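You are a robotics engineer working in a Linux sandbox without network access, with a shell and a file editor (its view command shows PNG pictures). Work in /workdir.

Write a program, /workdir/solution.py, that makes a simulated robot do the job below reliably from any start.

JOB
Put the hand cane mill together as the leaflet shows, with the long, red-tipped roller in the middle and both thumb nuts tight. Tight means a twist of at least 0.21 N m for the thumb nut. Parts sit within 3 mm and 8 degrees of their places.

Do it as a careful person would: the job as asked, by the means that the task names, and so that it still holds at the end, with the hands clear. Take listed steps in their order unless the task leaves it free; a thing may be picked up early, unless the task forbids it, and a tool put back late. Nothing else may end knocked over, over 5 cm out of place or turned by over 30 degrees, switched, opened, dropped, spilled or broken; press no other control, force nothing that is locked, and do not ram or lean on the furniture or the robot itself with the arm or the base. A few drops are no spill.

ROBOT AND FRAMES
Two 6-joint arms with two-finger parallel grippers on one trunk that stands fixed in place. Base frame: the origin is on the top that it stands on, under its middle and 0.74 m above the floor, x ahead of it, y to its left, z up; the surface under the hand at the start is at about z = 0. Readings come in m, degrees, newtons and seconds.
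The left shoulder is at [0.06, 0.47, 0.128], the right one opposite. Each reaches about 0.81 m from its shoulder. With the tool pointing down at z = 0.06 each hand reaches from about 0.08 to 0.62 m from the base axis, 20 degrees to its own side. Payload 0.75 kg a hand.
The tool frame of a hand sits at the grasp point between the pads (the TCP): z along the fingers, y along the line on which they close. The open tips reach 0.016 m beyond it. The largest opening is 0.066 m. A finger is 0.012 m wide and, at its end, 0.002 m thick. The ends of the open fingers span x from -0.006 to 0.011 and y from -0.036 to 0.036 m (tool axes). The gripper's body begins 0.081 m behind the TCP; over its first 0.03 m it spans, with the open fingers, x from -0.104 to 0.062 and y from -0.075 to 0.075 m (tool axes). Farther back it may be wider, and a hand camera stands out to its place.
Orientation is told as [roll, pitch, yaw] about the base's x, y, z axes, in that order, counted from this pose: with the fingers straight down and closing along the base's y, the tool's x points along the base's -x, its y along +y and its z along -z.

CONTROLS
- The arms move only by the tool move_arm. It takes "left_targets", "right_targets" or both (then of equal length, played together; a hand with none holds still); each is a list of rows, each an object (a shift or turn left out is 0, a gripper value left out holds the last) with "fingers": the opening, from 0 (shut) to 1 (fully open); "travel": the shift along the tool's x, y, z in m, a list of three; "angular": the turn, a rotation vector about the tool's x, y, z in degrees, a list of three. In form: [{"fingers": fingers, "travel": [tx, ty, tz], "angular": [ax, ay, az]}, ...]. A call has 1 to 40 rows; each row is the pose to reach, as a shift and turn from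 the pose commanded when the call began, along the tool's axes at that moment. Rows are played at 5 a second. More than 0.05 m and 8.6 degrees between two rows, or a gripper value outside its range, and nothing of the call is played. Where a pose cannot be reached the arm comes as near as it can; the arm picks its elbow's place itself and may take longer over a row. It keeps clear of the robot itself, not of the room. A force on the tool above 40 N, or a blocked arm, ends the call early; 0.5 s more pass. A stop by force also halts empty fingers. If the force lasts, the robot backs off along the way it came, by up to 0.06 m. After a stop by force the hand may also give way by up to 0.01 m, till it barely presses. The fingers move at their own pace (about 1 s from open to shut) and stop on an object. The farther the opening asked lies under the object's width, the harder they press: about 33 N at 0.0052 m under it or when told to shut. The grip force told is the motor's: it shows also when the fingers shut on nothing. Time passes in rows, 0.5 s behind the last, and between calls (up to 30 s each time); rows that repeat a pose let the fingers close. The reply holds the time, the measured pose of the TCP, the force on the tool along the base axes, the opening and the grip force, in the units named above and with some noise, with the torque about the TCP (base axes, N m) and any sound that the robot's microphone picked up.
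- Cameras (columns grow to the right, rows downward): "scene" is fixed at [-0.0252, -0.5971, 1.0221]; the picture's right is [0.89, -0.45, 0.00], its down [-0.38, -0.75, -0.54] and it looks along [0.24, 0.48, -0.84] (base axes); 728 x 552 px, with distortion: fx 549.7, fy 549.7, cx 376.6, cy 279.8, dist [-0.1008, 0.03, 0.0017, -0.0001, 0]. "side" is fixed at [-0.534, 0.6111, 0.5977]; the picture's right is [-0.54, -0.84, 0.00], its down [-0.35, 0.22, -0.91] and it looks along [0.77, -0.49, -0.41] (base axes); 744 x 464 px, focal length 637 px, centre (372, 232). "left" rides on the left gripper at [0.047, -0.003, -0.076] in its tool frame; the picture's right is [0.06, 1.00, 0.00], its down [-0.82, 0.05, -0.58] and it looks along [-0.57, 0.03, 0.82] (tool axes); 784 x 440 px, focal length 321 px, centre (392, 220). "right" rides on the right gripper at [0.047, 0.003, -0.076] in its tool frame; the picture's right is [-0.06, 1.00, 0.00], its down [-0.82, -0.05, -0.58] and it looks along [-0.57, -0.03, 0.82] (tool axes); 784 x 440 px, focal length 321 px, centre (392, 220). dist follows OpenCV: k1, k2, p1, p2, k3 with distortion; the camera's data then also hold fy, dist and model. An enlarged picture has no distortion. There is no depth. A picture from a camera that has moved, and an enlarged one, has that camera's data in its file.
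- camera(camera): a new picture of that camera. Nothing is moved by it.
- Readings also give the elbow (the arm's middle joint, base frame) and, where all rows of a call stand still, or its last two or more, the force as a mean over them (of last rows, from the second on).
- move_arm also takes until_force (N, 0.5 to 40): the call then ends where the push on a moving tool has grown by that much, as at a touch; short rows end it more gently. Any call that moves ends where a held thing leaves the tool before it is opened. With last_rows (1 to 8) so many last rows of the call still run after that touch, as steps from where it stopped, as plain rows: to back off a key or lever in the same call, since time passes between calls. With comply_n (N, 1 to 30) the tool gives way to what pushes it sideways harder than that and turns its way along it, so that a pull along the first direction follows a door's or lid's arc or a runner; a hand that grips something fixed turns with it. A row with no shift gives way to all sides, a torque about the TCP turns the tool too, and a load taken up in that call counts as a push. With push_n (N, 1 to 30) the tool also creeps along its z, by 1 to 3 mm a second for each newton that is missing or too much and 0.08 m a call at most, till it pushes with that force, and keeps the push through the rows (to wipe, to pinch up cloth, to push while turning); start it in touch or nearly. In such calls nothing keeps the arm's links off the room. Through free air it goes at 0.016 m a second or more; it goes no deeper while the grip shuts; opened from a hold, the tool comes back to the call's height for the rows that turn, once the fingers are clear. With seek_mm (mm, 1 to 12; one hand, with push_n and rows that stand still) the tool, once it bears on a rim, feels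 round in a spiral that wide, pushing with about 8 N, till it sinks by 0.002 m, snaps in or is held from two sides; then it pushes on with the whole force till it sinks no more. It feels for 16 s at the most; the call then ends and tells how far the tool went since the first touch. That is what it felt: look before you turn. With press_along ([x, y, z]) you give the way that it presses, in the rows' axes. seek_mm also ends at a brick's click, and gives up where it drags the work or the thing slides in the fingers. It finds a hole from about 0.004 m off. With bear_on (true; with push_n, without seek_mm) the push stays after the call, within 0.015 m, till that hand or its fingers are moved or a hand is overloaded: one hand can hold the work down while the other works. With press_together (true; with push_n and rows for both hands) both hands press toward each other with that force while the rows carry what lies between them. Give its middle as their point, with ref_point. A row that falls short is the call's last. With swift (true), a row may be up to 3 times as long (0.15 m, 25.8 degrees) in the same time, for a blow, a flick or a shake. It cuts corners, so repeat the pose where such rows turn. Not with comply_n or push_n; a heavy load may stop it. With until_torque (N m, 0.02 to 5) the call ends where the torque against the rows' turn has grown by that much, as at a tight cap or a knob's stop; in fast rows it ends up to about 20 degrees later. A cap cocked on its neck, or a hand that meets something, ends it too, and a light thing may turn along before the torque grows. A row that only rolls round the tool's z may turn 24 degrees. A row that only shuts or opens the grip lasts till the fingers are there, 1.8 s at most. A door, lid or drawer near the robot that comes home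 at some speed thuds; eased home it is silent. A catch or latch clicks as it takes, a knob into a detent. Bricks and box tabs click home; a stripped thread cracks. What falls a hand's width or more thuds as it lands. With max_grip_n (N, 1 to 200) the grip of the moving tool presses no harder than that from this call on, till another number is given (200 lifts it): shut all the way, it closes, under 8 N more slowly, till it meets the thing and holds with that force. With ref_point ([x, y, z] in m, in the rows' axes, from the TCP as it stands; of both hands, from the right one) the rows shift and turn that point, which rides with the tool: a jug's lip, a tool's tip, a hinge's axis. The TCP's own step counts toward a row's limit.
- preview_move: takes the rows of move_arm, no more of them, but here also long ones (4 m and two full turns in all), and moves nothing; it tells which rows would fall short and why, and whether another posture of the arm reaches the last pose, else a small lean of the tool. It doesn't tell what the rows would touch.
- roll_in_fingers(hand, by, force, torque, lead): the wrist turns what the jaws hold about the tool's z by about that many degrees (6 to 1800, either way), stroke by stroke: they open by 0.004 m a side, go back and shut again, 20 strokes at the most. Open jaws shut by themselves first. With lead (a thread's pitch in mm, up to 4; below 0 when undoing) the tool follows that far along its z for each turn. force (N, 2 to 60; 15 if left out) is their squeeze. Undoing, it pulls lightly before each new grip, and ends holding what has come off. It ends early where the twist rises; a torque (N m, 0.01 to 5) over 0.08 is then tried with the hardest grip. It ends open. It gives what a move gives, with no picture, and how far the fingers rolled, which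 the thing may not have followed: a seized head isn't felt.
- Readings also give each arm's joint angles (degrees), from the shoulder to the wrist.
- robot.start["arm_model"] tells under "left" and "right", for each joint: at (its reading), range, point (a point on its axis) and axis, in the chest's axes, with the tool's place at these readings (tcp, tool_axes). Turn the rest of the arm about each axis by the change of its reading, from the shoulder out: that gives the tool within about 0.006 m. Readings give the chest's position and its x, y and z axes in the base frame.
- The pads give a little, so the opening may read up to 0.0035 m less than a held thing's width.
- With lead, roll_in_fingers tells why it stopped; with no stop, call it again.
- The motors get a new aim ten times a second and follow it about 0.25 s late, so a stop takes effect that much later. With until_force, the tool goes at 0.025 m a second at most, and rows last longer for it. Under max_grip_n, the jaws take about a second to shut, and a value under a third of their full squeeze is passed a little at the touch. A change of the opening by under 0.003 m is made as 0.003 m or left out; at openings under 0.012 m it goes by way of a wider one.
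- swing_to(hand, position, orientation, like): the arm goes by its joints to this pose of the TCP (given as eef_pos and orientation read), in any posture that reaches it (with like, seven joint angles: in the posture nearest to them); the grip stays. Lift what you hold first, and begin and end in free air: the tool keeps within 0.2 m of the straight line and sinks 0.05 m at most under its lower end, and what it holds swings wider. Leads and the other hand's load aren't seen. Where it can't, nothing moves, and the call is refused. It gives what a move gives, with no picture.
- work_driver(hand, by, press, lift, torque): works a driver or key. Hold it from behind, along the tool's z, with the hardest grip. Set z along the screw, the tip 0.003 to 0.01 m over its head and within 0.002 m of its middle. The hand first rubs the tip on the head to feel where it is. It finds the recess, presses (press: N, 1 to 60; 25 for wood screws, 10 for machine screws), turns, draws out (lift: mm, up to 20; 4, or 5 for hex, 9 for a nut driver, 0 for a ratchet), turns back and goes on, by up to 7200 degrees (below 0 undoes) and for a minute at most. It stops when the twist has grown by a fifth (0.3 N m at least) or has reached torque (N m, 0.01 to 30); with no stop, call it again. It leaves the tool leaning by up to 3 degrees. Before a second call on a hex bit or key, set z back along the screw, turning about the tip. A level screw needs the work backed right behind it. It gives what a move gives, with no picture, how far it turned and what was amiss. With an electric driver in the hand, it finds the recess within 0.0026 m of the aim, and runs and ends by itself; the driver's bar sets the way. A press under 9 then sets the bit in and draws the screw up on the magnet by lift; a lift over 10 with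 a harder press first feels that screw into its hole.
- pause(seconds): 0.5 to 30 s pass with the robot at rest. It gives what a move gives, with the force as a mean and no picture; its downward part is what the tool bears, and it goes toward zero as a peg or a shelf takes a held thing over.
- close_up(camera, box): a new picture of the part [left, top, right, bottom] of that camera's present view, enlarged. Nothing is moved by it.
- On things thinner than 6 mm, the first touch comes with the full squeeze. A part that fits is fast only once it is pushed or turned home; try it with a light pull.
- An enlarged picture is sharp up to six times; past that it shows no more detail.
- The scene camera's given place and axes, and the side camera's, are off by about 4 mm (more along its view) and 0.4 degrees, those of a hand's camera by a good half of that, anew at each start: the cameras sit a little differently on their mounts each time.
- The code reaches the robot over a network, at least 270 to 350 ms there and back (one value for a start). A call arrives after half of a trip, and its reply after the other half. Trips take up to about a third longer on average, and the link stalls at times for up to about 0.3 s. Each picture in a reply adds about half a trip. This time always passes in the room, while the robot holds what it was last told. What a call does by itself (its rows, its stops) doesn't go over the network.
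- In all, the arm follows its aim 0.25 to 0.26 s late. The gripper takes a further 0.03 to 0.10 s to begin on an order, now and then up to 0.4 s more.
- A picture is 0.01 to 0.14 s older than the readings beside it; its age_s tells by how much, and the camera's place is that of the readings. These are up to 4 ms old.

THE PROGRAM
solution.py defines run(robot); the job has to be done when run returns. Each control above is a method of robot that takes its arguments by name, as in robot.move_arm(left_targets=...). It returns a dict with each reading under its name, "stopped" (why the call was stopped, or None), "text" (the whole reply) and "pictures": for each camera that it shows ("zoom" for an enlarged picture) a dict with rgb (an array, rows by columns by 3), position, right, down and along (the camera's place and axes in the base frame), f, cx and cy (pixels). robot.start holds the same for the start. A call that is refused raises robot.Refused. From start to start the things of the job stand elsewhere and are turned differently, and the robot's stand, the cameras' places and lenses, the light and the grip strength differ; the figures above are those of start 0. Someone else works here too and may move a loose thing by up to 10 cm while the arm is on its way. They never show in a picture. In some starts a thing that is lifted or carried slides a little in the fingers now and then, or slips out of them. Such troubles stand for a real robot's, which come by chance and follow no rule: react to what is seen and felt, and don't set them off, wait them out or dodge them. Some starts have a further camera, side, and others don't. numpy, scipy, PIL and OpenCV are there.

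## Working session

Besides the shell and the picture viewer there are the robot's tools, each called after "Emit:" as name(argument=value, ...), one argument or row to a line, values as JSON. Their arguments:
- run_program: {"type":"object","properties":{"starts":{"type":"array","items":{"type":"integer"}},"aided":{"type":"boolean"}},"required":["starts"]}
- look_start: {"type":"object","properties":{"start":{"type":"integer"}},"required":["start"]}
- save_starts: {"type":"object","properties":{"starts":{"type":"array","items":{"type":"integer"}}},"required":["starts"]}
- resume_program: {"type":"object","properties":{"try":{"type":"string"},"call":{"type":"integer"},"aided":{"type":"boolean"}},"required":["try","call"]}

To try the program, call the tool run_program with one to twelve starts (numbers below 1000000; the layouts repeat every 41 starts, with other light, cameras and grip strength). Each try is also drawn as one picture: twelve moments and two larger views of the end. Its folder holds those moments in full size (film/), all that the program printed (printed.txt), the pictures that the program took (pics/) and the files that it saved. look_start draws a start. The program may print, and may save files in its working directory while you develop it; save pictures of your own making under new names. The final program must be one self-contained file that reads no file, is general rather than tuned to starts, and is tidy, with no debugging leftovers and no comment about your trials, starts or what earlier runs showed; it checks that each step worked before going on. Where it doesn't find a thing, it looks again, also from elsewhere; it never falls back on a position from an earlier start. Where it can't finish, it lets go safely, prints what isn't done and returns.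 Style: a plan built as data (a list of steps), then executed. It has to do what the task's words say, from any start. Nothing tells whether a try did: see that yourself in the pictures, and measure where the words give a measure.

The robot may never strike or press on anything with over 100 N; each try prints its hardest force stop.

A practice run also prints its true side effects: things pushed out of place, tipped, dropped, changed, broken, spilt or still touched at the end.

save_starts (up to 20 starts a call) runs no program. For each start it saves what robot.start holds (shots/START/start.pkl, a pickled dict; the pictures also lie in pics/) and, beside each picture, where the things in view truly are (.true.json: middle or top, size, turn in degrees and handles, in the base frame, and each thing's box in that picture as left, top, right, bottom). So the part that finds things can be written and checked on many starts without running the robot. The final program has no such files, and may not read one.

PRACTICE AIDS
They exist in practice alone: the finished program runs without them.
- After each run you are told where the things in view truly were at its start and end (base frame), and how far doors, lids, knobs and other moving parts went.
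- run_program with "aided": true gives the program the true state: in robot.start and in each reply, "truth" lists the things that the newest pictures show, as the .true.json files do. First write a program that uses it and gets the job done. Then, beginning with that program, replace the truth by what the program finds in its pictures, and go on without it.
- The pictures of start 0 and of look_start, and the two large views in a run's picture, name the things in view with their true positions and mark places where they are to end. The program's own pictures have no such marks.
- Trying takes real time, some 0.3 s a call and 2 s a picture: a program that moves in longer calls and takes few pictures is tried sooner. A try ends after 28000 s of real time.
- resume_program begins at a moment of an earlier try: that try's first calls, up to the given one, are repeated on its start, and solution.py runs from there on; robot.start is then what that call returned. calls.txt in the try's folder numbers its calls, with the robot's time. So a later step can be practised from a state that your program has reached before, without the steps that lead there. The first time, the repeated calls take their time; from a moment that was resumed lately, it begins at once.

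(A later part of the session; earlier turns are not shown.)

```bash
cd /workdir; grep -E '^   (STEP|CHOOSE|>|CANDS|ADD|FORGET|LOAD|SEATED|CARRY|WEAVE)' runs/059_start82/log.txt | cut -c1-130 | head -80
```

```text
   STEP 18 fit the right gear cpu 1
   CHOOSE gear [127. -55.  -0.] 0/24 right angle 14 w 27 tilt 14
   LOAD True [ 0.76 -0.82 -0.21  0.26  0.02 -0.27] gap 26.0
   LOAD True [ 0.76 -0.81 -0.09 -0.21 -0.41 -0.27] gap 26.0
   LOAD True [ 0.68 -0.79 -0.24  0.09 -0.32 -0.28] gap 26.0
   CARRY [298.7 -99.2 153.6] miss [-0.9 -1.7 -1.7]
   CARRY [298.5 -99.2 153.6] miss [0.  0.4 1.2]
   CARRY [298.5 -99.4 142.6] miss [0.2 0.7 4.1]
   CARRY [298.6 -99.6 135.7] miss [ 1.2  3.2 10.2]
   LOAD True [ 1.43 -1.92 -1.07  5.24  3.86 -1.47] gap 26.0
   CARRY [298.4 -99.3 150.2] miss [-0.1 -0.6 -3.1]
   CARRY [298.6 -99.1 150.3] miss [-0.4  1.3 -0.1]
   CARRY [298.5 -99.3 150.2] miss [-1.   0.7 -1.9]
   CARRY [298.6 -99.2 150.2] miss [ 0.7  0.2 -0.1]
   CARRY [298.4 -99.3 150.2] miss [ 0.1 -0.7 -1.4]
   WEAVE [298.4 -99.3 149.2] to [298.5 -98.8 146.4]
   CARRY [298.6 -99.6 135.4] miss [ 1.   2.1 11. ]
   LOAD True [ 1.52 -2.15 -1.59  7.62  5.64 -1.99] gap 26.0
   CARRY [300.3 -98.6 150.8] miss [-0.4 -0.8 -0.9]
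   WEAVE [300.  -99.3 149.6] to [299.5 -98.9 142.5]
   CARRY [300.3 -99.6 131.5] miss [-0.2  1.   4.9]
   CARRY [300.3 -99.7 125.4] miss [-0.3  1.3  5.7]
   CARRY [300.3 -99.7 123.1] miss [-0.8  1.4  5.2]
   LOAD True [ 1.65 -2.12 -1.69  8.37  6.82 -1.98] gap 26.0
   SEATED [ 0.1 -0.1  1.4] 1/-65
   STEP 19 fit the crank cpu 4
   CHOOSE crank [ 319. -369.   -0.] 0/-91 right angle 0 w 17 tilt 0
   LOAD True [-0.64  0.16 -0.32  0.4   0.28 -0.27] gap 17.3
   LOAD True [-0.78  0.14 -0.57  0.46  0.43 -0.22] gap 17.3
   LOAD True [-0.79  0.09 -0.24  1.   -0.17 -0.28] gap 17.3
   CARRY [299.1 -50.7 174.2] miss [-0.6 -0.9 -0.4]
   CARRY [298.8 -50.5 174.6] miss [-1.6  0.5 -0.2]
   CARRY [298.8 -50.6 174.5] miss [0.  0.9 1.1]
   CARRY [298.7 -50.6 174.4] miss [-0.7  0.4  0.6]
   CARRY [298.8 -50.6 174.4] miss [-0.2 -0.7 -0.4]
   CARRY [298.8 -50.4 163.5] miss [-0.5 -0.4  1.1]
   CARRY [298.9 -50.3 153.6] miss [-0.  -0.6  3. ]
   CARRY [298.9 -50.2 145.6] miss [ 0.2 -0.3 11.3]
   LOAD False [-0.79  0.09 -0.24  1.   -0.17 -0.28] gap 17.3
   CARRY [298.7 -50.7 160.3] miss [0.3 0.3 1.2]
   WEAVE [298.8 -50.4 159.9] to [299.1 -49.8 156.7]
   CARRY [298.9 -50.2 145.7] miss [ 0.6  0.1 10.9]
   LOAD False [-0.79  0.09 -0.24  1.   -0.17 -0.28] gap 17.3
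   CARRY [300.1 -50.6 160.2] miss [0.3 0.6 4.9]
   CARRY [300.1 -50.6 160.2] miss [-0.7 -1.6  3.5]
   CARRY [300.2 -50.5 160.5] miss [ 0.  -0.  -1.8]
   CARRY [300.6 -50.3 160.9] miss [ 0.1  0.7 -0.3]
   CARRY [300.5 -50.3 160.7] miss [-0.5 -0.3 -1.5]
   WEAVE [300.4 -50.4 159.6] to [289.7 -45.7 151.9]
   CARRY [300.5 -50.2 145. ] miss [-11.1   4.5   5.2]
   LOAD False [-0.79  0.09 -0.24  1.   -0.17 -0.28] gap 20.0
   > Trying to fit the crank: the crank will not go home
   LOAD True [ -6.27  -0.89  -0.4    2.02 -28.01   0.33] gap 17.3
   LOAD True [ -7.    -0.16  -4.36   1.68 -24.57   0.81] gap 17.3
   CARRY [ 319.3 -368.1   11.9] miss [-1.  -0.5 -0.8]
   CARRY [ 319.3 -368.1    4. ] miss [-0.2 -0.3  0.4]
   CARRY [ 319.3 -368.1   -2.1] miss [-0.5 -0.5  3.2]
   CHOOSE crank [ 319. -369.    0.] 0/-91 right angle 0 w 17 tilt 0
   LOAD True [-0.36  0.15 -0.38  0.27  0.14  0.03] gap 17.3
   LOAD True [-0.5   0.15 -0.62  0.27  0.29  0.05] gap 17.3
   LOAD True [-0.52  0.11 -0.27  0.73 -0.35 -0.06] gap 17.3
   CARRY [299.1 -50.8 174. ] miss [-0.2 -1.3  1.3]
   CARRY [298.6 -50.5 174.6] miss [-0.4  0.8  0. ]
   CARRY [298.8 -50.5 174.6] miss [ 0.  -0.6 -2.2]
   CARRY [298.8 -50.5 174.7] miss [-0.5  0.5 -0.7]
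   CARRY [298.8 -50.6 174.5] miss [1.2 0.7 1.8]
   CARRY [298.8 -50.4 163.5] miss [-0.5  0.   2.8]
   CARRY [298.8 -50.3 155.3] miss [-0.5 -0.9  4.1]
   CARRY [298.9 -50.2 148.4] miss [-0.6 -0.9  8.2]
   CARRY [298.9 -50.2 145.6] miss [-0.7 -0.8 11.1]
   LOAD False [-0.52  0.11 -0.27  0.73 -0.35 -0.06] gap 17.3
   CARRY [298.7 -50.7 160. ] miss [ 0.  -0.1  0.6]
   WEAVE [298.8 -50.4 159.6] to [298.8 -50.1 155.4]
   CARRY [298.9 -50.2 145. ] miss [0.1 0.3 9.6]
   LOAD False [-0.52  0.11 -0.27  0.73 -0.35 -0.06] gap 17.3
   > Trying to fit the crank: the crank does not sit as it should
   > Trying to fit the crank: cannot make out the shaft
   > Trying to fit the crank: cannot make out the shaft
   > Trying to fit the crank: cannot make out the shaft
   > Trying to fit the crank: cannot make out the shaft
```

```bash
cd /workdir; grep -n -B9 -m2 "LOAD False" runs/059_start82/log.txt | cut -c1-130; grep -B16 -m1 "does not sit" runs/059_start82/log.txt | cut -c1-130; python3 - <<'E'
import glob,collections
c=collections.Counter()
for f in glob.glob('runs/05[57]*/log.txt'):
    for l in open(f):
        if l.startswith('   CHOOSE'): k=l[10:].split('[')[0]
        if l.startswith('   LOAD'): c[k,l.split()[1]]+=1
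print(sorted(c.items()))
E
```

```text
183-   CARRY [298.9 -50.2 145.6] miss [ 0.2 -0.3 11.3]
184-74 [0.0+1.4] camera t=None right  
185-   crank: sup 0.73 sur 5.5 len 623 d [ -0.21   5.64 -10.22 -11.74   0.73   0.55]
186-   crank: sup 0.62 sur 2.4 len 673 d [-0.85 -1.85 -4.61  3.62 -0.12 -0.68]
187-   crank: sup 0.62 sur 3.4 len 672 d [-0.99 -1.56 -8.74  1.14  0.03 -0.58]
188-   crank: sup 0.78 sur 4.0 len 638 d [-0.64 -3.14 -8.42  5.92 -0.24  0.13]
189-   crank: sup 0.63 sur 2.3 len 674 d [-0.71 -2.06 -0.42  6.1  -0.17 -0.72]
190-   crank: sup 0.62 sur 3.2 len 674 d [-0.8  -3.1  -1.57  8.51 -0.3  -0.82]
191-   crank: sup 0.78 sur 3.6 len 640 d [-0.64 -3.5  -8.26  3.44 -0.11  0.22]
192:   LOAD False [-0.79  0.09 -0.24  1.   -0.17 -0.28] gap 17.3
--
198-   CARRY [298.9 -50.2 145.7] miss [ 0.6  0.1 10.9]
199-78 [0.0+1.4] camera t=None right  
200-   crank: sup 0.78 sur 5.9 len 644 d [  0.01   6.84  -8.22 -13.99   1.04   0.88]
201-   crank: sup 0.67 sur 3.5 len 664 d [-0.89 -2.83 -7.04  5.56 -0.33 -0.4 ]
202-   crank: sup 0.78 sur 4.0 len 640 d [-0.53 -3.07 -8.79  5.74  0.03  0.12]
203-   crank: sup 0.62 sur 3.5 len 674 d [-0.86 -1.53 -9.22  1.04  0.28 -0.62]
204-   crank: sup 0.68 sur 3.2 len 663 d [-0.73 -3.04 -2.85  8.04 -0.36 -0.46]
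205-   crank: sup 0.78 sur 3.7 len 643 d [-0.54 -3.42 -8.62  3.26  0.16  0.21]
206-   crank: sup 0.62 sur 3.2 len 673 d [-0.8  -4.08 -4.65  5.91  0.09 -0.81]
207:   LOAD False [-0.79  0.09 -0.24  1.   -0.17 -0.28] gap 17.3
   bridge plate: sup 0.36 sur 0.5 len 388 d [-0.15 -0.04  0.    0.03  0.03 -0.01]
   gear: sup 0.36 sur 0.5 len 377 d [-0.15  0.1  -0.02 -0.08 -0.02  0.02]
   long roller: sup 0.13 sur 1.0 len 292 d [-0.14  0.13  0.    0.12  0.14  0.03]
   gear: sup 0.41 sur 0.5 len 227 d [-0.11  0.09 -0.   -0.01  0.03  0.04]
   thumb nut: sup 0.50 sur 0.3 len 141 d [-0.1   0.    0.01  0.01 -0.01  0.01]
   crank: sup 0.36 sur 4.1 len 596 d [-3.72  4.32 -6.7  -0.62 -0.83  1.77]
138 [0.3+4.4] move_arm t=2605.5 r [274.6 -97.3 306.3] [-5.6 -8.1 43.1] gap 66.0 grip 0.0 F [5.5, 10.5, 8.9]  
139 [0.0+3.9] move_arm t=2612.3 r [283.9 -96.3 308.3] [ 1.7 -5.  -0.8] gap 66.0 grip 0.1 F [6.5, 11.0, 8.7]  
140 [0.0+3.6] move_arm t=2619.0 r [291.6 -97.3 310.7] [  1.9   1.2 -43.5] gap 66.0 grip 0.2 F [7.0, 10.6, 10.7]  
141 [0.0+0.8] camera t=None right  
   base: sup 0.52 sur 0.3 len 157 d [ 0.11  0.02  0.01 -0.    0.01  0.  ]
   long roller: sup 0.23 sur 2.4 len 375 d [ 0.27  0.33  0.11  0.32 -0.18 -0.29]
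   bridge plate: sup 0.25 sur 0.9 len 286 d [-0.08 -0.27 -0.15  0.05  0.    0.  ]
   gear: sup 0.41 sur 0.5 len 228 d [ 0.14 -0.08 -0.06  0.04  0.    0.01]
   gear: sup 0.21 sur 0.5 len 102 d [ 0.16  0.06  0.02 -0.01  0.01  0.01]
   crank: sup 0.27 sur 3.0 len 689 d [-0.18  3.4  -1.56  1.79 -1.21  1.61]
   > Trying to fit the crank: the crank does not sit as it should
[(('bridge plate ', 'False'), 3), (('bridge plate ', 'True'), 113), (('bronze bush ', 'False'), 1), (('bronze bush ', 'True'), 325), (('crank ', 'True'), 88), (('gear ', 'True'), 305), (('long roller ', 'True'), 115), (('short roller ', 'False'), 1), (('short roller ', 'True'), 273), (('spacer tube ', 'True'), 214), (('thumb nut ', 'True'), 197)]
```

```bash
cd /workdir && wc -l src/*.py && cat src/9_job.py
```

```text
    96 src/1_frames.py
   365 src/2_shapes.py
   281 src/3_vision.py
   240 src/4_arms.py
   165 src/5_world.py
   108 src/6_search.py
   249 src/7_planning.py
   229 src/8_workplace.py
   487 src/9_job.py
  2220 total
# ---------------------------------------------------------------- the job

@dataclass(frozen=True)
class Place:
    """Where a part goes in the mill."""
    name: str
    kind: Kind
    y: float                # along the mill
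    seat: float             # height of the part's underside when it is home
    entry: float            # and when it first has to be lined up
    way: tuple = ((0, 0, 24), (0, 0, 4))    # how it comes there, as offsets from the entry
    turn: float = 0         # about the vertical, against the base
    on_shaft: bool = False
    slack: float = 4        # it may be let go so far above its seat, where the fingertips land
    twiddles: tuple = (2,)  # where it catches, it is turned to and fro by each of these in turn


@dataclass
class Hold:
    """How a part was taken up."""
    arm: Arm
    grip: Grip
    origin: Site            # where it lay, if that was on the bare table
    itinerary: Itinerary
    tries: int = 0          # at fitting it in this grip
    mishaps: int = 0
    seen: bool = True       # whether the last look showed it in the hand

    @property
    def pose(self):
        """Of the part."""
        return self.arm.pose @ self.arm.load.in_hand

    @property
    def present_grip(self):
        return replace(self.grip, pose=inverse(self.arm.load.in_hand), cost=0)

    @property
    def steady(self):
        """Whether the part sits in the fingers much as it was taken."""
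        part = self.arm.load
        corners = part.kind.shape.corners
        return distance(apply(self.grip.pose @ part.in_hand, corners), corners).max() < part.kind.play

    @property
    def fit_for_use(self):
        return self.seen and self.tries < 2


ATTEMPTS = 9
EMPTY = 5                   # fingers that shut to less than this hold nothing
HOPS = np.r_[[(0, 0)] * 2, circle(1.6, 4), circle(3.2, 6, phase=45)]
HEX_PLAY = 6.5              # the crank turns so far before its shaft follows
NUT_THREAD = 7.5            # how far a nut has to be screwed down from where it comes to rest
STROKE = 155                # the wrist rolls so far either way
TIGHT_ENOUGH, TWIST_WANTED = 0.26, 0.33     # N m


class Job(Workplace):
    def __init__(self, robot, plan):
        parts = [step.place.kind for step in plan if step.action is Job.fit]
        super().__init__(robot, Counter([BASE, *FURNISHINGS, *parts]))
        self.robot = robot
        self.troubles = (Trouble, robot.Refused, ValueError)
        self.fitted = {}        # the part in each place that is filled
        self.hold = None
        self.failures = 0       # in the present step

    def attempt(self, step):
        """Carries a step out, trying again after trouble; tells whether it worked."""
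        for self.failures in range(ATTEMPTS):
            try:
                if self.failures:
                    self.recover()
                step.action(self, *filter(None, [step.place]))
                return True
            except self.troubles as trouble:
                print(f'Trying to {step.title}: {trouble}')
        return False

    def recover(self):
        """Finds out what the hands still hold, and frees them unless there is hope of going on with it."""
        reply = self.robot.pause(seconds=1)
        for arm in self.arms:
            arm.note(reply)
            if arm.load and arm.gap < EMPTY:
                self.forget(self.release(arm))
            if arm.shut and not arm.load:
                arm.set_gap(arm.gap + 14)
        if self.hold:
            self.hold.mishaps += 1
            if self.hold.mishaps > 2 or not self.hold.itinerary.goal:
                self.lay_back()

    def give_up(self):
        """Puts down what is held and takes the hands away."""
        with contextlib.suppress(*self.troubles):
            self.recover()
            if self.hold:
                self.lay_back()
        with contextlib.suppress(*self.troubles):
            self.clear_hands()

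    # ------------------------------------------------------------ where parts go

    def seat(self, place, above=0):
        return self.base.pose @ shift(0, place.y, place.seat + above) @ spin(Z, place.turn)

    def shaft(self, place):
        return next(part for other, part in self.fitted.items() if other.kind in LOOK_ALIKES and other.y == place.y)

    def goal(self, place):
        turns = np.arange(place.kind.turns) * 360 / place.kind.turns
        if place.kind in (GEAR, CRANK):
            turns = heading(inverse(self.seat(place)) @ self.shaft(place).pose) + 60 * np.arange(6)
        if place.kind is CRANK:
            turns = turns[[np.cos(np.radians(turns)).argmax()]]
        way = [self.base.pose[:3, :3] @ offset + (0, 0, place.entry - place.seat) for offset in place.way]
        return Site(self.seat(place) @ spin(Z, turns), (*way, (0, 0, place.slack - 3)), 47)

    def measure_shaft(self, place):
        """Finds how the roller that a part goes onto leans and is turned."""
        roller, top = self.shaft(place), self.seat(place, place.entry - place.seat - 8)[:3, 3]
        for slant in (18, 28, 10):
            picture = self.look(self.face(top, (125, 160, 200), slant=slant, anew=slant != 18), but=roller)
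            self.world.doubt(roller, spread((0.2, 0.2, 0.3), (1, 1, 5)))
            if self.world.observe(picture, roller, thorough=True).sound:
                return
        raise Trouble('cannot make out the shaft')

    # ------------------------------------------------------------ taking up and putting down

    def choose(self, parts, goal):
        """The part, arm and grip with which a goal is most easily reached; after failures, less surely so."""
        kind = parts[0].kind
        itinerary = Itinerary(kind, goal, self.arms, self.relief(), max(lean(part.pose) for part in parts))
        costs, poses = zip(*(itinerary.costs(table_site(kind, part.pose)) for part in parts))
        totals = itinerary.totals(np.array(costs) + RANDOM.uniform(0, 0.4 * self.failures, np.shape(costs)))
        if totals.min() == np.inf:
            raise Trouble(f'cannot get at a {kind.name}')
        part, arm, grip = np.unravel_index(totals.argmin(), totals.shape)
        return parts[part], self.arms[arm], kind.grips[grip], poses[part][arm, grip], itinerary

    def spot(self, arm, part):
        """Looks whether a part just before the hand is where it is believed to be."""
        picture = self.look(arm, but=part)
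        self.world.doubt(part, part.doubt)
        seen = self.world.observe(picture, part, thorough=True, trusting=True).sound
        if not seen:
            self.forget(part)
        return seen

    def pick(self, parts, goal):
        """Takes up one of these parts, after a last look at it."""
        for _ in range(3):
            part, arm, grip, planned, itinerary = self.choose(parts, goal)
            self.go(arm, arm.joints_for(planned @ grip.pose @ shift(z=-BACK_OFF)))
            arm.set_gap(grip.opening)
            if not self.spot(arm, part):
                raise Trouble(f'the {part.kind.name} is not where it was')
            origin = table_site(part.kind, part.pose)
            if alike(pose := nearest(origin.poses, planned), planned, 7, 10):
                break
        else:
            raise Trouble(f'cannot line the hand up with the {part.kind.name}')
        tool = pose @ grip.pose
        for short, pace in ((22, 8), (5, 5), (0, 3)):
            arm.glide(tool @ shift(z=-short), pace)
        centred = tool @ shift(y=-grip.aside)
        in_hand = shift(y=-(inverse(arm.pose) @ centred)[Y, 3]) @ inverse(arm.pose) @ part.pose
        arm.set_gap(0)
        if abs(arm.gap - grip.width) > 5:
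            arm.set_gap(grip.opening)
            arm.back_off()
            self.forget(part)
            raise Trouble(f'missed the {part.kind.name}')
        on_table = apply(pose, part.kind.shape.corners)[:, Z].min() < 3 and not part.propped
        self.hold = Hold(arm, replace(grip, pose=inverse(part.pose) @ centred), origin if on_table else None, itinerary)
        arm.load, part.in_hand, part.clarity = part, in_hand, 0
        self.check_load()
        arm.glide(shift(*origin.way[0]) @ tool, 5)
        self.check_load()

    def check_load(self):
        arm = self.hold.arm
        if arm.gap < EMPTY:
            raise Trouble(f'the {arm.load.kind.name} slipped out')
        self.hold.seen = self.world.measure_load(arm.picture(self.arms))

    def bring(self, wanted):
        """Carries the held part to the start of a site's way, or a relay's; gives the site and the pose to end in."""
        arm, part = self.hold.arm, self.hold.arm.load
        for _ in range(3):
            if not self.hold.steady:
                break
            before = part.in_hand
            site, pose = self.hold.itinerary.next_stop(arm, self.hold.present_grip, wanted)
            self.go(arm, arm.joints_for(shift(*site.way[0]) @ pose @ inverse(before)))
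            self.check_load()
            if alike(inverse(before), inverse(part.in_hand), 5, 5):
                return site, pose
        self.lay_back()
        raise Trouble(f'the {part.kind.name} keeps shifting in the fingers')

    def carry(self, pose, pace=5, learn=True):
        """Moves the held part straight to a pose; gives how far from it it ends."""
        arm = self.hold.arm
        arm.glide(pose @ inverse(arm.load.in_hand), pace, learn)
        if arm.gap < EMPTY:
            raise Trouble(f'the {arm.load.kind.name} slipped out')
        return self.hold.pose[:3, 3] - pose[:3, 3]

    def line_up(self, pose):
        """Brings the underside of the held part to a pose as nearly as the joints allow."""
        arm = self.hold.arm
        for _ in range(5):
            tool = pose @ inverse(arm.load.in_hand)
            swing = (self.hold.pose[:3, 3] - arm.pose[:3, 3]) - (pose[:3, 3] - tool[:3, 3])
            swing *= np.linalg.norm(swing) < 1.5
            miss = self.carry(shift(*-swing) @ pose, 3) - swing
            if np.linalg.norm(miss[:2]) < 0.55 and abs(miss[Z]) < 1.5:
                break

    def release(self, arm):
        part = arm.load
        part.pose = arm.pose @ part.in_hand
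        arm.load = part.in_hand = self.hold = None
        return part

    def let_go(self):
        arm, gap = self.hold.arm, self.hold.grip.opening
        part = self.release(arm)
        arm.set_gap(gap)
        arm.back_off()
        return arm, part

    def put_down(self, pose):
        self.carry(shift(z=12) @ pose)
        self.line_up(shift(z=4) @ pose)
        self.carry(shift(z=-2) @ pose, 1.5, learn=False)
        arm, part = self.let_go()
        part.pose = shift(z=-apply(pose, part.kind.shape.corners)[:, Z].min()) @ pose
        self.spot(arm, part)

    def lay_back(self):
        """Lowers the hand as if the part sat in it as it was taken, so that the table rights it, and lets go."""
        arm, grip = self.hold.arm, self.hold.grip
        tool = self.hold.itinerary.next_stop(arm, grip, self.hold.origin)[1] @ grip.pose
        overhang = max(0, -apply(tool, arm.skin)[:, Z].min())
        self.go(arm, arm.joints_for(shift(z=overhang + 25) @ tool))
        arm.glide(tool, 4, learn=False)
        part = self.let_go()[1]
        part.pose = tool @ inverse(grip.pose)
        self.forget(part)

    def set_aside(self, part):
        self.pick([part], None)
        self.put_down(self.bring(None)[1])

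    def free(self, part, *obstacles):
        """Whether a hand can get at a part."""
        site, relief = table_site(part.kind, part.pose), self.relief(*obstacles)
        return any(np.isfinite(grip_costs(arm, site, part.kind.grips, part.kind, relief)[0]).any() for arm in self.arms)

    def make_room(self):
        """Moves the parts that could not be got at once the mill stands beside them."""
        for kind in (PLATE, NUT, BUSH, GEAR, CRANK):
            for part in self.loose(kind):
                if not self.free(part, (FINISHED_MILL, self.base.pose)) and self.free(part):
                    self.set_aside(part)

    def uncover(self, parts):
        """Sets their nearest neighbours aside till a hand can get at one of these parts."""
        def gap(other):
            return min(distance(other.middle, part.middle) for part in parts)

        for _ in range(3):
            if any(map(self.free, parts)):
                return
            neighbours = [other for other in self.unfitted() if other not in parts and gap(other) < 130]
            if not (neighbour := next(filter(self.free, sorted(neighbours, key=gap)), None)):
                return
            self.set_aside(neighbour)

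    # ------------------------------------------------------------ fitting

    def fit(self, place):
        """Fills a place, unless a part that has gone missing turns out to have dropped into it."""
        part = self.dropped_in(place) or self.put_in(place)
        part.fitted, self.fitted[place] = True, part

    def dropped_in(self, place):
        """After trouble with a part missing, the part that a look finds in the place, if any."""
        if not self.failures or self.hold or not self.missing()[place.kind]:
            return None
        part = self.world.add(Thing(place.kind, self.goal(place).poses[0]))
        try:
            self.confirm(part, self.seat(place))
        except Trouble:
            return None
        return part

    def put_in(self, place):
        """Gets a part to its place, handing it on by way of the table where needed, and puts it in."""
        if place.on_shaft and not self.hold:
            self.measure_shaft(place)
        for _ in range(8):
            if not self.hold:
                parts = self.loose(place.kind)
                parts = [part for part in parts if distance(part.pose[:2, 3], self.seat(place)[:2, 3]) < 30] or parts
                self.uncover(parts)
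                self.pick(parts, self.goal(place))
            goal = self.goal(place)
            site, pose = self.bring(goal if self.hold.fit_for_use else self.hold.origin)
            if site is not goal:
                self.put_down(pose)
            elif self.hold.fit_for_use:
                break
        else:
            raise Trouble(f'cannot get a {place.kind.name} to the mill')
        self.hold.tries += 1
        self.insert(place, pose)
        if place.kind is CRANK:
            self.wind(self.seat(place))
        arm, part = self.let_go()
        if place.kind in (BUSH, GEAR):
            self.press(arm, place)
        self.confirm(part, self.seat(place), arm)
        return part

    def insert(self, place, pose):
        """Lowers the held part home; wherever it catches, lifts it a little and weaves it past."""
        top, aside = place.entry - place.seat, np.zeros(3)
        for offset in self.goal(place).way[1:-2]:
            self.carry(shift(*offset) @ pose)
        if len(place.way) > 2:
            self.check_load()
        home = nearest(self.goal(place).poses, pose)
        if place.on_shaft:
            aside[:2] = (apply(self.shaft(place).pose, (0, 0, place.entry - ROLLER_SEAT))[0] - home[:3, 3])[:2]

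        def level(height, offset):
            return shift(*offset, height) @ shift(*aside * np.clip(height / top, 0, 1)) @ home

        height, grip, twiddles = top + 4, self.hold.present_grip, itertools.cycle(place.twiddles)
        for hop, offset in enumerate(HOPS):
            self.line_up(level(height, offset))
            if hop:
                self.weave(level(height - 1, offset), min(10, height + 3), next(twiddles))
                height = self.hold.pose[Z, 3] - home[Z, 3]
            while True:
                aim = max(height - 11, -4)
                reached = aim + self.carry(level(aim, offset), 2.5, learn=False)[Z]
                if reached < 1.5 or reached > height - 2:
                    break
                height = reached
            self.check_load()
            *miss, height = self.hold.pose[:3, 3] - home[:3, 3]
            if height < place.slack + 2.5 and np.hypot(*miss) < 6 and lean(self.hold.pose) < 8 + 5 * place.on_shaft:
                return
            if reached < place.slack or not alike(grip.pose, self.hold.present_grip.pose, 7, 18):
                break
            height += 4
        raise Trouble(f'the {place.kind.name} will not go home')

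    def weave(self, pose, depth, degrees):
        """Lowers the held part from a pose, moving and turning it to and fro."""
        arm, time = self.hold.arm, np.linspace(0, 1, 31)
        x, y, turn = np.sin(2 * np.pi * np.outer((4, 5, min(3, 33 // degrees)), time))
        poses = shift(2.4 * x, 2.4 * y, -depth * time) @ pose @ spin(Z, degrees * turn)
        arm.play(arm.joints_for(poses @ inverse(arm.load.in_hand)), learn=False)

    def wind(self, seat):
        """Turns the held crank to its place, to and fro, so that it and its gear end square on their shaft."""
        arm, start = self.hold.arm, heading(inverse(seat) @ self.hold.pose)
        stops = (start, *math.copysign(HEX_PLAY, start) * np.array((-2.2, 1, 0)))
        for a, b in itertools.pairwise(stops):
            poses = shift(z=1) @ seat @ spin(Z, np.linspace(a, b, int(abs(b - a) / 2.5) + 2))
            arm.play(arm.joints_for(poses @ inverse(arm.load.in_hand)), learn=False)

    def press(self, arm, place):
        """Pushes a part down its shaft with the fingertips."""
        corners, tool = place.kind.shape.corners, arm.pose
        top = self.seat(place, corners[distance(corners[:, :2], 0) < 20, Z].max())[:3, 3]
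        tool[:3, 3] = top - 16 * tool[:3, Z] + (0, 0, FINGERTIP * abs(tool[Z, X]))
        if arm.reaches(shift(z=(12, -7)) @ tool).all():
            arm.glide(shift(z=12) @ tool, 4)
            arm.set_gap(19)
            arm.glide(shift(z=-7) @ tool, 2.5, learn=False)
            arm.glide(shift(z=12) @ tool, 4)
            arm.set_gap(44)
            arm.back_off()

    def confirm(self, part, seat, arm=None):
        """Looks whether a part sits on its seat: with the arm that left it there, then from other sides.

        A part that is only guessed to be there has to show more clearly.
        """
        expected, seen, guessed = shift(*seat[:3, 3]) @ spin(Z, heading(part.pose)), None, arm is None
        for slant in (25, 12) if guessed else (None, 25, 12):
            part.pose = expected
            if slant:
                arm = self.face(part.middle, np.array((130, 180, 240)) + part.kind.shape.radius, slant=slant, anew=True)
            picture = self.look(arm, but=part)
            self.world.doubt(part, spread((0.7, 0.7, 2.5), (1.5, 1.5, 4)))
            found = self.world.observe(picture, part, thorough=part.fitted or guessed, alone=guessed)
            if found.sound and found.support >= part.kind.seen + 0.12 * guessed:
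                seen = part.pose
                if alike(seen, seat if part.kind is CRANK else shift(*seat[:3, 3]) @ spin(Z, heading(seen)), 3.3, 6):
                    return
        if seen is not None:
            part.pose = seen
        elif not part.fitted:
            self.forget(part)
        raise Trouble(f'the {part.kind.name} does not sit as it should')

    def tighten(self, place):
        """Spins a nut down its stud with a light grip, then twists it tight with a firm one."""
        nut, seat = self.fitted[place], self.seat(place, -NUT_THREAD)
        tools = seat @ shift(z=24) @ DOWNWARD @ spin(Z, np.arange(0, 360, 15))
        postures = [(arm, arm.joints_for(tools @ shift(z=-30))) for arm in self.arms]
        arm, joints = min(postures, key=lambda pair: pair[0].strain(pair[1]).min())
        start = np.argmin(np.abs(arm.side * joints[:, 5] + STROKE))
        if not arm.reaches(tools[start]):
            raise Trouble('cannot reach the nut from above')
        self.go(arm, joints[start])
        arm.set_gap(44)
        for _ in range(2):
            arm.glide(tools[start], 4)
        for _ in range(12):
            if arm.roll_to(0, STROKE, until_torque=0.12, max_grip_n=11) is None:
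                break
            arm.roll_to(44, -STROKE)
        arm.roll_to(44, -70)
        friction, twist = arm.roll(44, 10) or 0, 0
        for _ in range(10):
            twist = max(twist, (arm.roll(0, 2.5, max_grip_n=200) or 0) - max(friction, 0))
            if twist > TWIST_WANTED:
                break
        arm.set_gap(44)
        arm.back_off()
        if twist < TIGHT_ENOUGH:
            raise Trouble(f'the nut took only {twist:.2f} N m')
        self.confirm(nut, seat, arm)


@dataclass(frozen=True)
class Step:
    title: str
    action: callable
    place: Place = None


SHAFTS = (('middle', 0, LONG, LONG_ROLLER), ('left', PITCH, SHORT, SHORT_ROLLER),
          ('right', -PITCH, SHORT, SHORT_ROLLER))
STUDS = (('left', STUD_Y), ('right', -STUD_Y))
ROLLERS = [Place(f'{side} roller', kind, y, ROLLER_SEAT, BEARING_TOP, ((-48, y / 10, 22), (0, y / 16, 8), (0, 0, 4)))
           for side, y, kind, _ in SHAFTS]
TUBES = [Place(f'{side} spacer tube', TUBE, y, TUBE_SEAT, STUD_TOP) for side, y in STUDS]
BRIDGE = Place('bridge plate', PLATE, 0, PLATE_SEAT, STUD_TOP, ((0, 0, 52), (0, 0, 36), (0, 0, 4)), turn=90, slack=1)
NUTS = [Place(f'{side} thumb nut', NUT, y, PLATE_TOP + NUT_THREAD, STUD_TOP) for side, y in STUDS]
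BUSHES = [Place(f'{side} bush', BUSH, y, BUSH_SEAT, ROLLER_SEAT + length, on_shaft=True, slack=7)
          for side, y, _, length in SHAFTS]
GEARS = [Place(f'{side} gear', GEAR, y, GEAR_SEAT, ROLLER_SEAT + length, on_shaft=True, twiddles=(11, 30))
         for side, y, _, length in SHAFTS]
HANDLE = Place('crank', CRANK, 0, CRANK_SEAT, ROLLER_SEAT + LONG_ROLLER, turn=-90, on_shaft=True, twiddles=(11, 30))

PLAN = [
    Step('find the base', Job.find_mill),
    Step('find the parts', Job.survey),
    Step('make room round the mill', Job.make_room),
    *(Step(f'fit the {place.name}', Job.fit, place) for place in (*ROLLERS, *TUBES, BRIDGE)),
    *(Step(f'{verb} the {place.name}', action, place)
      for place in NUTS for verb, action in (('fit', Job.fit), ('tighten', Job.tighten))),
    *(Step(f'fit the {place.name}', Job.fit, place) for place in (*BUSHES, *GEARS, HANDLE)),
    Step('take the hands away', Job.clear_hands),
]


def run(robot):
    job = Job(robot, PLAN)
    for index, step in enumerate(PLAN):
        if not job.attempt(step):
            job.give_up()
            print('Not done:', '; '.join(left.title for left in PLAN[index:]))
            return
    print('The mill is together.')
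```

```bash
cd /workdir && cat src/5_world.py
```

```text
# ---------------------------------------------------------------- what is known

ON_TABLE, PROPPED = spread((3, 3, 0.1), (0.1, 0.1, 3)), spread((3, 3, 2.5), (3.5, 3.5, 3.5))
IN_HAND = spread((2.5, 1, 3), (1.2, 3, 3))     # in the tool's axes
CREDIT = 0.25   # the share of the usual support that a match may lack when it is right where it is expected


class Thing:
    def __init__(self, kind, pose):
        self.kind, self.pose = kind, pose
        self.in_hand = None     # its pose in the tool's frame, while it is held
        self.clarity = 0        # the support with which it was found, or the best since it was taken up
        self.fitted = False
        self.misses = 0         # pictures in a row that should have shown it and did not

    @property
    def middle(self):
        return apply(self.pose, self.kind.shape.middle)[0]

    @property
    def upright(self):
        return lean(self.pose) < 10

    @property
    def propped(self):
        return all(abs(lean(self.pose) - lean(rest)) > 3 for rest in self.kind.rests)

    @property
    def doubt(self):
        """How far it may be from where it is believed to lie."""
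        return PROPPED if self.propped else ON_TABLE

    def correct(self, change):
        self.pose = nudge(self.pose, change)


class World:
    """A Kalman filter over the errors of arms and cameras and the poses of things."""

    def __init__(self, cameras):
        self.covariance, self.slots, self.things = np.zeros((0, 0)), {}, []
        for camera in cameras:
            camera.errors = np.zeros(len(camera.doubt))
            self.doubt(camera, camera.doubt)

    def scratch(self):
        """A copy in which guesses can be tried out."""
        other = World([])
        other.covariance, other.slots, other.things = self.covariance.copy(), dict(self.slots), self.things
        return other

    def doubt(self, member, deviations):
        """Sets aside how sure the filter was of a camera or thing."""
        if member not in self.slots:
            self.slots[member] = slice(len(self.covariance), len(self.covariance) + len(deviations))
            self.covariance = block_diag(self.covariance, np.eye(len(deviations)))
        slot = self.slots[member]
        self.covariance[slot], self.covariance[:, slot] = 0, 0
        self.covariance[slot, slot] = np.diag(deviations ** 2)

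    def add(self, thing, deviations=None):
        self.things.append(thing)
        self.doubt(thing, thing.doubt if deviations is None else deviations)
        return thing

    def of_kind(self, kind):
        return [thing for thing in self.things if thing.kind is kind]

    def solids(self, but=None):
        """The (shape, pose) of all that is not in a hand."""
        return [(STAND, IDENTITY)] + [(thing.kind.shape, thing.pose) for thing in self.things
                                      if thing is not but and thing.in_hand is None]

    def occupied(self, guess):
        """Whether known things take up the room that a guess needs."""
        points, volumes = guess.kind.shape.core
        taken = np.any([(apply(inverse(pose) @ guess.pose, points) @ planes[:, :3].T + planes[:, 3] < 0).all(1)
                        for shape, pose in self.solids() for planes in shape.planes], axis=0)
        return np.average(taken, weights=volumes) > 0.15

    def blockers(self, picture, but=None):
        back = inverse(picture.view)
        return [(shape, back @ pose) for shape, pose in self.solids(but)] + picture.blockers

    def expect(self, picture, thing):
        """A thing's pose in the camera's frame, its rates of change and its covariance."""
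        view = picture.view
        axes, carry = np.kron(np.eye(2), view[:3, :3].T), np.eye(6)
        carry[:3, 3:] = np.cross(thing.pose[:3, 3] - view[:3, 3], np.eye(3))
        rates = np.zeros((6, len(self.covariance)))
        rates[:, self.slots[picture.camera]] = -axes @ carry @ picture.view_rates
        rates[:, self.slots[thing]] = axes
        noise = carry @ np.diag(spread(0.15, 0.04) ** 2) @ carry.T + np.diag(spread(0.1, 0.15) ** 2)
        return inverse(view) @ thing.pose, rates, rates @ self.covariance @ rates.T + axes @ noise @ axes.T

    def observe(self, picture, thing, thorough=False, alone=False, trusting=False):
        """Matches a thing, if `thorough` in all its variants, and learns from a sound match.

        With `alone` it learns about that thing only; if `trusting`, it gives CREDIT.
        """
        pose, rates, covariance = self.expect(picture, thing)
        blockers = self.blockers(picture, thing)
        variants = thing.kind.variants if thorough else [IDENTITY]
        matches = [match(picture, thing.kind, pose @ variant, covariance, blockers) for variant in variants]
        found, variant = max(zip(matches, variants), key=lambda pair: pair[0].merit)
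        found.support += CREDIT * thing.kind.seen * (trusting and found.surprise < 1.8)
        if found.sound:
            thing.pose, thing.misses = thing.pose @ variant, 0
            gain = self.covariance @ rates.T @ inverse(covariance)
            if alone:
                gain *= np.isin(np.arange(len(gain)), np.r_[self.slots[thing]])[:, None]
            after = inverse(inverse(covariance) + found.information)
            self.covariance -= gain @ (covariance - after) @ gain.T
            change = gain @ twist_from(pose @ variant, found.pose)
            for member in [thing] if alone else self.slots:
                member.correct(change[self.slots[member]])
        return found

    def prominence(self, picture, thing):
        """Pixels of edge that a thing should show."""
        pose = inverse(picture.view) @ thing.pose
        if not picture.shows(apply(pose, thing.kind.shape.corners)).any():
            return 0
        return Outline(picture, thing.kind.shape, pose, self.blockers(picture, thing), 40).length

    def learn(self, picture, but=None):
        """Takes the things in a picture as landmarks, and notes those that are not there."""
        slot = self.slots[picture.camera]
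        self.covariance[slot, slot] += np.diag((0.005 * picture.camera.doubt) ** 2)
        sizes = {thing: self.prominence(picture, thing) for thing in self.things
                 if thing.in_hand is None and thing is not but and thing.kind not in (LEAFLET, BLOCK)}
        for thing in sorted(sizes, key=lambda thing: (thing.kind is not BASE, -sizes[thing]))[:6]:
            if sizes[thing] > 80:
                found = self.observe(picture, thing)
                thing.misses += found.length > 150 and found.support < 0.5 * thing.kind.seen

    def measure_load(self, picture):
        """Measures how a held part sits in the fingers, which it may have slid in."""
        arm = picture.camera
        part, tool = arm.load, inverse(arm.mount)
        shape, axes = part.kind.shape, np.kron(np.eye(2), tool[:3, :3])
        blockers = [blocker for blocker in self.blockers(picture) if blocker is not picture.blockers[LOAD]]

        def fit(pose):
            return match(picture, part.kind, pose, axes @ np.diag(IN_HAND ** 2) @ axes.T, blockers)

        found = fit(tool @ part.in_hand)
        slid = not found.sound or found.surprise > 1.5
        in_view, in_the_open = (Outline(picture, shape, tool @ part.in_hand, solids, 40).length
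                                for solids in (blockers, picture.blockers[:LOAD]))
        if (slid or found.support < 0.88 * part.clarity) and in_view >= 0.5 * in_the_open:
            far = min(48, shape.radius)
            x, z, angle = np.mgrid[-far:far:2, -12:far / 2:2, -45:46:2.5].reshape(3, -1)
            poses = tool @ shift(x, 0, z + 11) @ spin(Y, angle) @ shift(z=-11) @ part.in_hand
            others = map(fit, leaders(shape, poses, rough_fits(picture, shape, poses, 1.5)[0], 5, 6))
            bar = found.support + (0.04 if slid and found.sound else 0.08)
            found = max((other for other in others if other.sound and other.length > 200 and other.support > bar),
                        key=lambda other: other.support, default=found)
        clarity = max(found.support, part.clarity)
        found.support += CREDIT * part.kind.seen * (found.surprise < 1)
        if found.sound:
            picture.blockers[LOAD], part.clarity = (shape, found.pose), clarity
            self.learn(picture)
            part.in_hand = arm.mount @ found.pose
        return found.sound
```

```bash
cd /workdir && cat src/8_workplace.py && sed -n 1,281p src/3_vision.py | grep -n "sound" 
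```

```text
# ---------------------------------------------------------------- moving about and looking round

PARKED = np.array([-35, -38, 112, 0, 106, 0.])
MILL_AREA = (120, 560, -450, 450)
SCAN_POINTS = [(x, side * y, 0) for side in (1, -1) for x, y in ((150, 700), (470, 680), (480, 350), (160, 200))]
FURNISHINGS, LOOK_ALIKES = (LEAFLET, BLOCK), (SHORT, LONG)
EASY_TO_SEE, HARD_TO_SEE = (PLATE, CRANK, BUSH, GEAR, TUBE), (NUT, SHORT, LONG)
AS_USUAL, ON_ANY_SIDE, LEANING = range(3)   # how the things looked for are supposed to lie
CALIBRATION_VIEWS = ((0, 20), (80, 15), (150, 25), (60, 40), (-70, 20), (-20, 35))    # wrist roll, slant


class Workplace:
    """The arms, the cameras, and the things of the inventory as far as they have been found."""

    def __init__(self, robot, inventory):
        self.arms = [Arm(robot, name) for name in ('left', 'right')]
        self.cameras = [Camera(robot, name) for name in ('scene', 'side') if name in robot.start['pictures']]
        self.world = World(self.arms + self.cameras)
        self.inventory, self.base, self.pictures = inventory, None, []
        self.leads = []     # things that may be there, each with the radius in which to look

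    def missing(self):
        return self.inventory - Counter(thing.kind for thing in self.world.things)

    def relief(self, *more):
        solids = self.world.solids() + list(more)
        for leaflet in self.world.of_kind(LEAFLET):
            behind = apply(leaflet.pose, (0, 96, 0))[0, X]
            solids.append((WALL, shift(10 * round(behind / 10))))
        return Relief(solids, max((kind.shape.corners[:, Z].max() + 20 for kind in self.missing()), default=0))

    def go(self, arm, joints):
        """Takes an arm to a posture through free air, with the other one out of the way."""
        for other in self.arms:
            if other is not arm:
                self.park(other)
        self.follow_route(arm, joints)

    def follow_route(self, arm, joints):
        relief = self.relief()
        depth = -relief.clearances(apply(arm.pose, arm.skin), TIGHT)[0]
        clear = shift(z=min(depth + 8, 100)) @ arm.pose
        if depth > 0 and arm.reaches(clear):
            arm.glide(clear, 4, learn=False)
        if arm.astray:
            arm.regain_aim()
        for via in route(arm, joints, relief):
            arm.travel(via)

    def park(self, arm):
        if np.abs(arm.joints - PARKED).max() > 6:
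            self.follow_route(arm, PARKED)

    def clear_hands(self):
        for arm in self.arms:
            self.park(arm)

    def face(self, point, ranges, arms=None, **wishes):
        """Brings a free hand's camera to bear on a point, and gives that arm."""
        relief = self.relief()
        views = [(*viewpoint(arm, point, relief, ranges, **wishes), arm) for arm in arms or self.arms if not arm.load]
        _, joints, arm = min(views, key=lambda view: view[0])
        if joints is None:
            raise Trouble(f'no view of {np.round(point)}')
        self.go(arm, joints)
        if arm.gap < FULL_GAP - 2:
            arm.set_gap(FULL_GAP)
        return arm

    def look(self, camera, but=None):
        """A new picture, with the landmarks in it learnt from."""
        picture = camera.picture(self.arms)
        self.world.learn(picture, but)
        return picture

    def close_up(self, whole, point, radius):
        """A new picture, by the camera of a whole one, of what lies round a point; None if out of view."""
        point = apply(inverse(whole.view), point)[0]
        if not whole.shows(point, -40):
            return None
        half = whole.size / 2 * np.clip(2 * radius * whole.focal / point[Z] / whole.size[X], 1 / 6, 1)
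        middle = np.clip(whole.pixels(point), half, whole.size - half)
        return whole.camera.picture(self.arms, [*(middle - half), *(middle + half)])

    def fixed_views(self, points, radius):
        """Close-ups of these points by the fixed cameras, with the arms out of the way."""
        self.clear_hands()
        wholes = [camera.picture(self.arms) for camera in self.cameras]
        return list(filter(None, (self.close_up(whole, point, radius) for whole in wholes for point in points)))

    def hand_views(self, points, radius=None):
        """Pictures of these points from above, or close-ups of what lies within a radius of them."""
        for point in points:
            with contextlib.suppress(Trouble):
                whole = self.look(self.face(point, (330, 380, 450, 540) if radius else (380, 330, 450, 540), anew=True))
                yield radius and self.close_up(whole, point, radius) or whole

    # ------------------------------------------------------------ finding things

    def find_mill(self):
        """Finds the base, by which everything else is measured, and calibrates the arms on it."""
        self.clear_hands()
        fixed = [camera.picture(self.arms) for camera in self.cameras]
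        for picture in itertools.chain(fixed, self.hand_views([(300, y, 0) for y in (0, 200, -200)])):
            spots = likely_spots(BASE, MILL_AREA, self.relief(), [picture], 0)
            for guess in candidates(self.world, [picture], [Raster.covering(BASE, IDENTITY, spots)], 5):
                self.base = self.world.add(guess, spread((15, 15, 0.05), (0.01, 0.01, 3)))
                zoomed = self.close_up(picture, guess.middle, 260)
                if zoomed and self.world.observe(zoomed, guess).sound and self.calibrate():
                    return
                self.world = World(self.arms + self.cameras)
        raise Trouble('cannot find the base of the mill')

    def calibrate(self):
        """Shows the base to each camera, to those on the hands from several postures; tells if they saw it."""
        for picture in self.fixed_views([self.base.middle], 260):
            self.world.learn(picture)
        self.pictures = []
        for arm in self.arms:
            seen = 0
            for roll, slant in CALIBRATION_VIEWS:
                self.face(apply(self.base.pose, (0, 0, 30))[0], (300, 360, 430), [arm], slant=slant, roll=roll)
                self.pictures.append(arm.picture(self.arms))
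                seen += self.world.observe(self.pictures[-1], self.base).sound
            if seen < 0.6 * len(CALIBRATION_VIEWS):
                return False
        return True

    def scan(self):
        """Pictures of the whole table."""
        pictures = list(self.hand_views(SCAN_POINTS + RANDOM.uniform(-30, 30, (len(SCAN_POINTS), 3)) * (1, 1, 0)))
        return pictures + self.fixed_views([(x, y, 0) for x in (170, 480) for y in (-520, 0, 520)], 400)

    def survey(self):
        """Finds the rest of the inventory; furnishings that two scans do not show are taken to be absent."""
        pictures, self.pictures = self.pictures, []
        for _ in range(2):
            if any(kind in FURNISHINGS for kind in self.missing()) or not pictures:
                pictures += self.scan()
                self.search_table(pictures, FURNISHINGS, AS_USUAL)
        self.inventory -= Counter(kind for kind in self.missing() if kind in FURNISHINGS)
        for kinds in (EASY_TO_SEE, HARD_TO_SEE):
            self.search_table(pictures, kinds, AS_USUAL)
        self.follow_leads()
        self.search_for_missing(pictures)
        if self.missing():
            self.search_for_missing(self.scan())

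    def search_for_missing(self, pictures):
        for way in (ON_ANY_SIDE, LEANING):
            self.search_table(pictures, self.missing(), way)
            self.follow_leads()

    def unfitted(self, *kinds):
        """The parts found that are still to be fitted: those of these kinds, or all."""
        return [thing for thing in self.world.things
                if thing.kind.grips and not thing.fitted and (thing.kind in kinds or not kinds)]

    def loose(self, kind):
        """The parts of a kind that are still to be fitted, after looking for those that have gone astray."""
        for part in self.unfitted():
            if part.misses > 1:
                self.forget(part)
        self.follow_leads()
        if not self.unfitted(kind):
            self.search_for_missing(self.scan())
        if not self.unfitted(kind):
            raise Trouble(f'cannot find a {kind.name}')
        return self.unfitted(kind)

    def guesses(self, pictures, kinds, region, way):
        """What the pictures may show of these kinds, skipping what the things found meanwhile rule out."""
        relief, rasters = self.relief(), []
        for kind in kinds:
            highest = 0 if way == AS_USUAL and kind is not TUBE else 130
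            spots = likely_spots(kind, region, relief, pictures, highest)
            rests = kind.rests[:1] if way == AS_USUAL and kind not in LOOK_ALIKES else kind.rests
            if way == LEANING:
                rests, spots = kind.props, spots[relief.room(spots) < kind.shape.radius] * (1, 1, 0)
            rasters += [Raster.covering(kind, rest, spots) for rest in rests]
        close = region is not TABLE
        found = candidates(self.world, pictures, rasters, 3 if close else 5, close)
        return itertools.filterfalse(self.world.occupied, found)

    def search_table(self, pictures, kinds, way):
        """Takes up what the pictures show beyond doubt, and notes the rest as leads."""
        for guess in self.guesses(pictures, [kind for kind in kinds if self.missing()[kind]], TABLE, way):
            margin = guess.clarity - guess.kind.seen
            if not self.missing()[guess.kind]:
                continue
            if guess.kind in FURNISHINGS:
                if margin > 0:
                    self.world.add(guess)
            elif margin > 0.08 and guess.upright and guess.kind not in LOOK_ALIKES:
                self.world.add(guess)
            elif margin > -0.45 * guess.kind.seen:
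                self.leads.append((guess, 60))

    def forget(self, thing):
        """Takes a thing that is not where it was for missing."""
        self.world.things.remove(thing)
        self.leads.append((thing, 150))

    def follow_leads(self):
        """Looks closely, from several sides, at each place where a missing thing may be."""
        searched = []
        while self.leads:
            lead, radius = self.leads.pop(0)
            kinds = LOOK_ALIKES if lead.kind in LOOK_ALIKES else (lead.kind,)
            x, y, _ = lead.middle
            if any(self.missing()[kind] for kind in kinds) and (radius > 60 or not self.world.occupied(lead)) \
                    and not any(kinds == other and distance((x, y), spot) < 35 for other, spot in searched):
                searched.append((kinds, (x, y)))
                size = radius + lead.kind.shape.radius
                pictures = list(self.hand_views([(x, y, 20)] * 2, size)) + self.fixed_views([(x, y, 20)], size)
                self.search_closely(pictures, kinds, (x - radius, x + radius, y - radius, y + radius))
                self.drop_surplus(kinds)

    def search_closely(self, pictures, kinds, region):
        for way in (ON_ANY_SIDE, LEANING):
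            guesses = self.guesses(pictures, kinds, region, way)
            if [self.world.add(guess) for guess in guesses if guess.clarity > guess.kind.seen]:
                return

    def drop_surplus(self, kinds):
        """Where more of a kind have been found than there are, gives up those least clearly seen."""
        for kind in kinds:
            while len(self.world.of_kind(kind)) > self.inventory[kind]:
                self.world.things.remove(min(self.unfitted(kind), key=lambda part: part.clarity))
208:    def sound(self):
```

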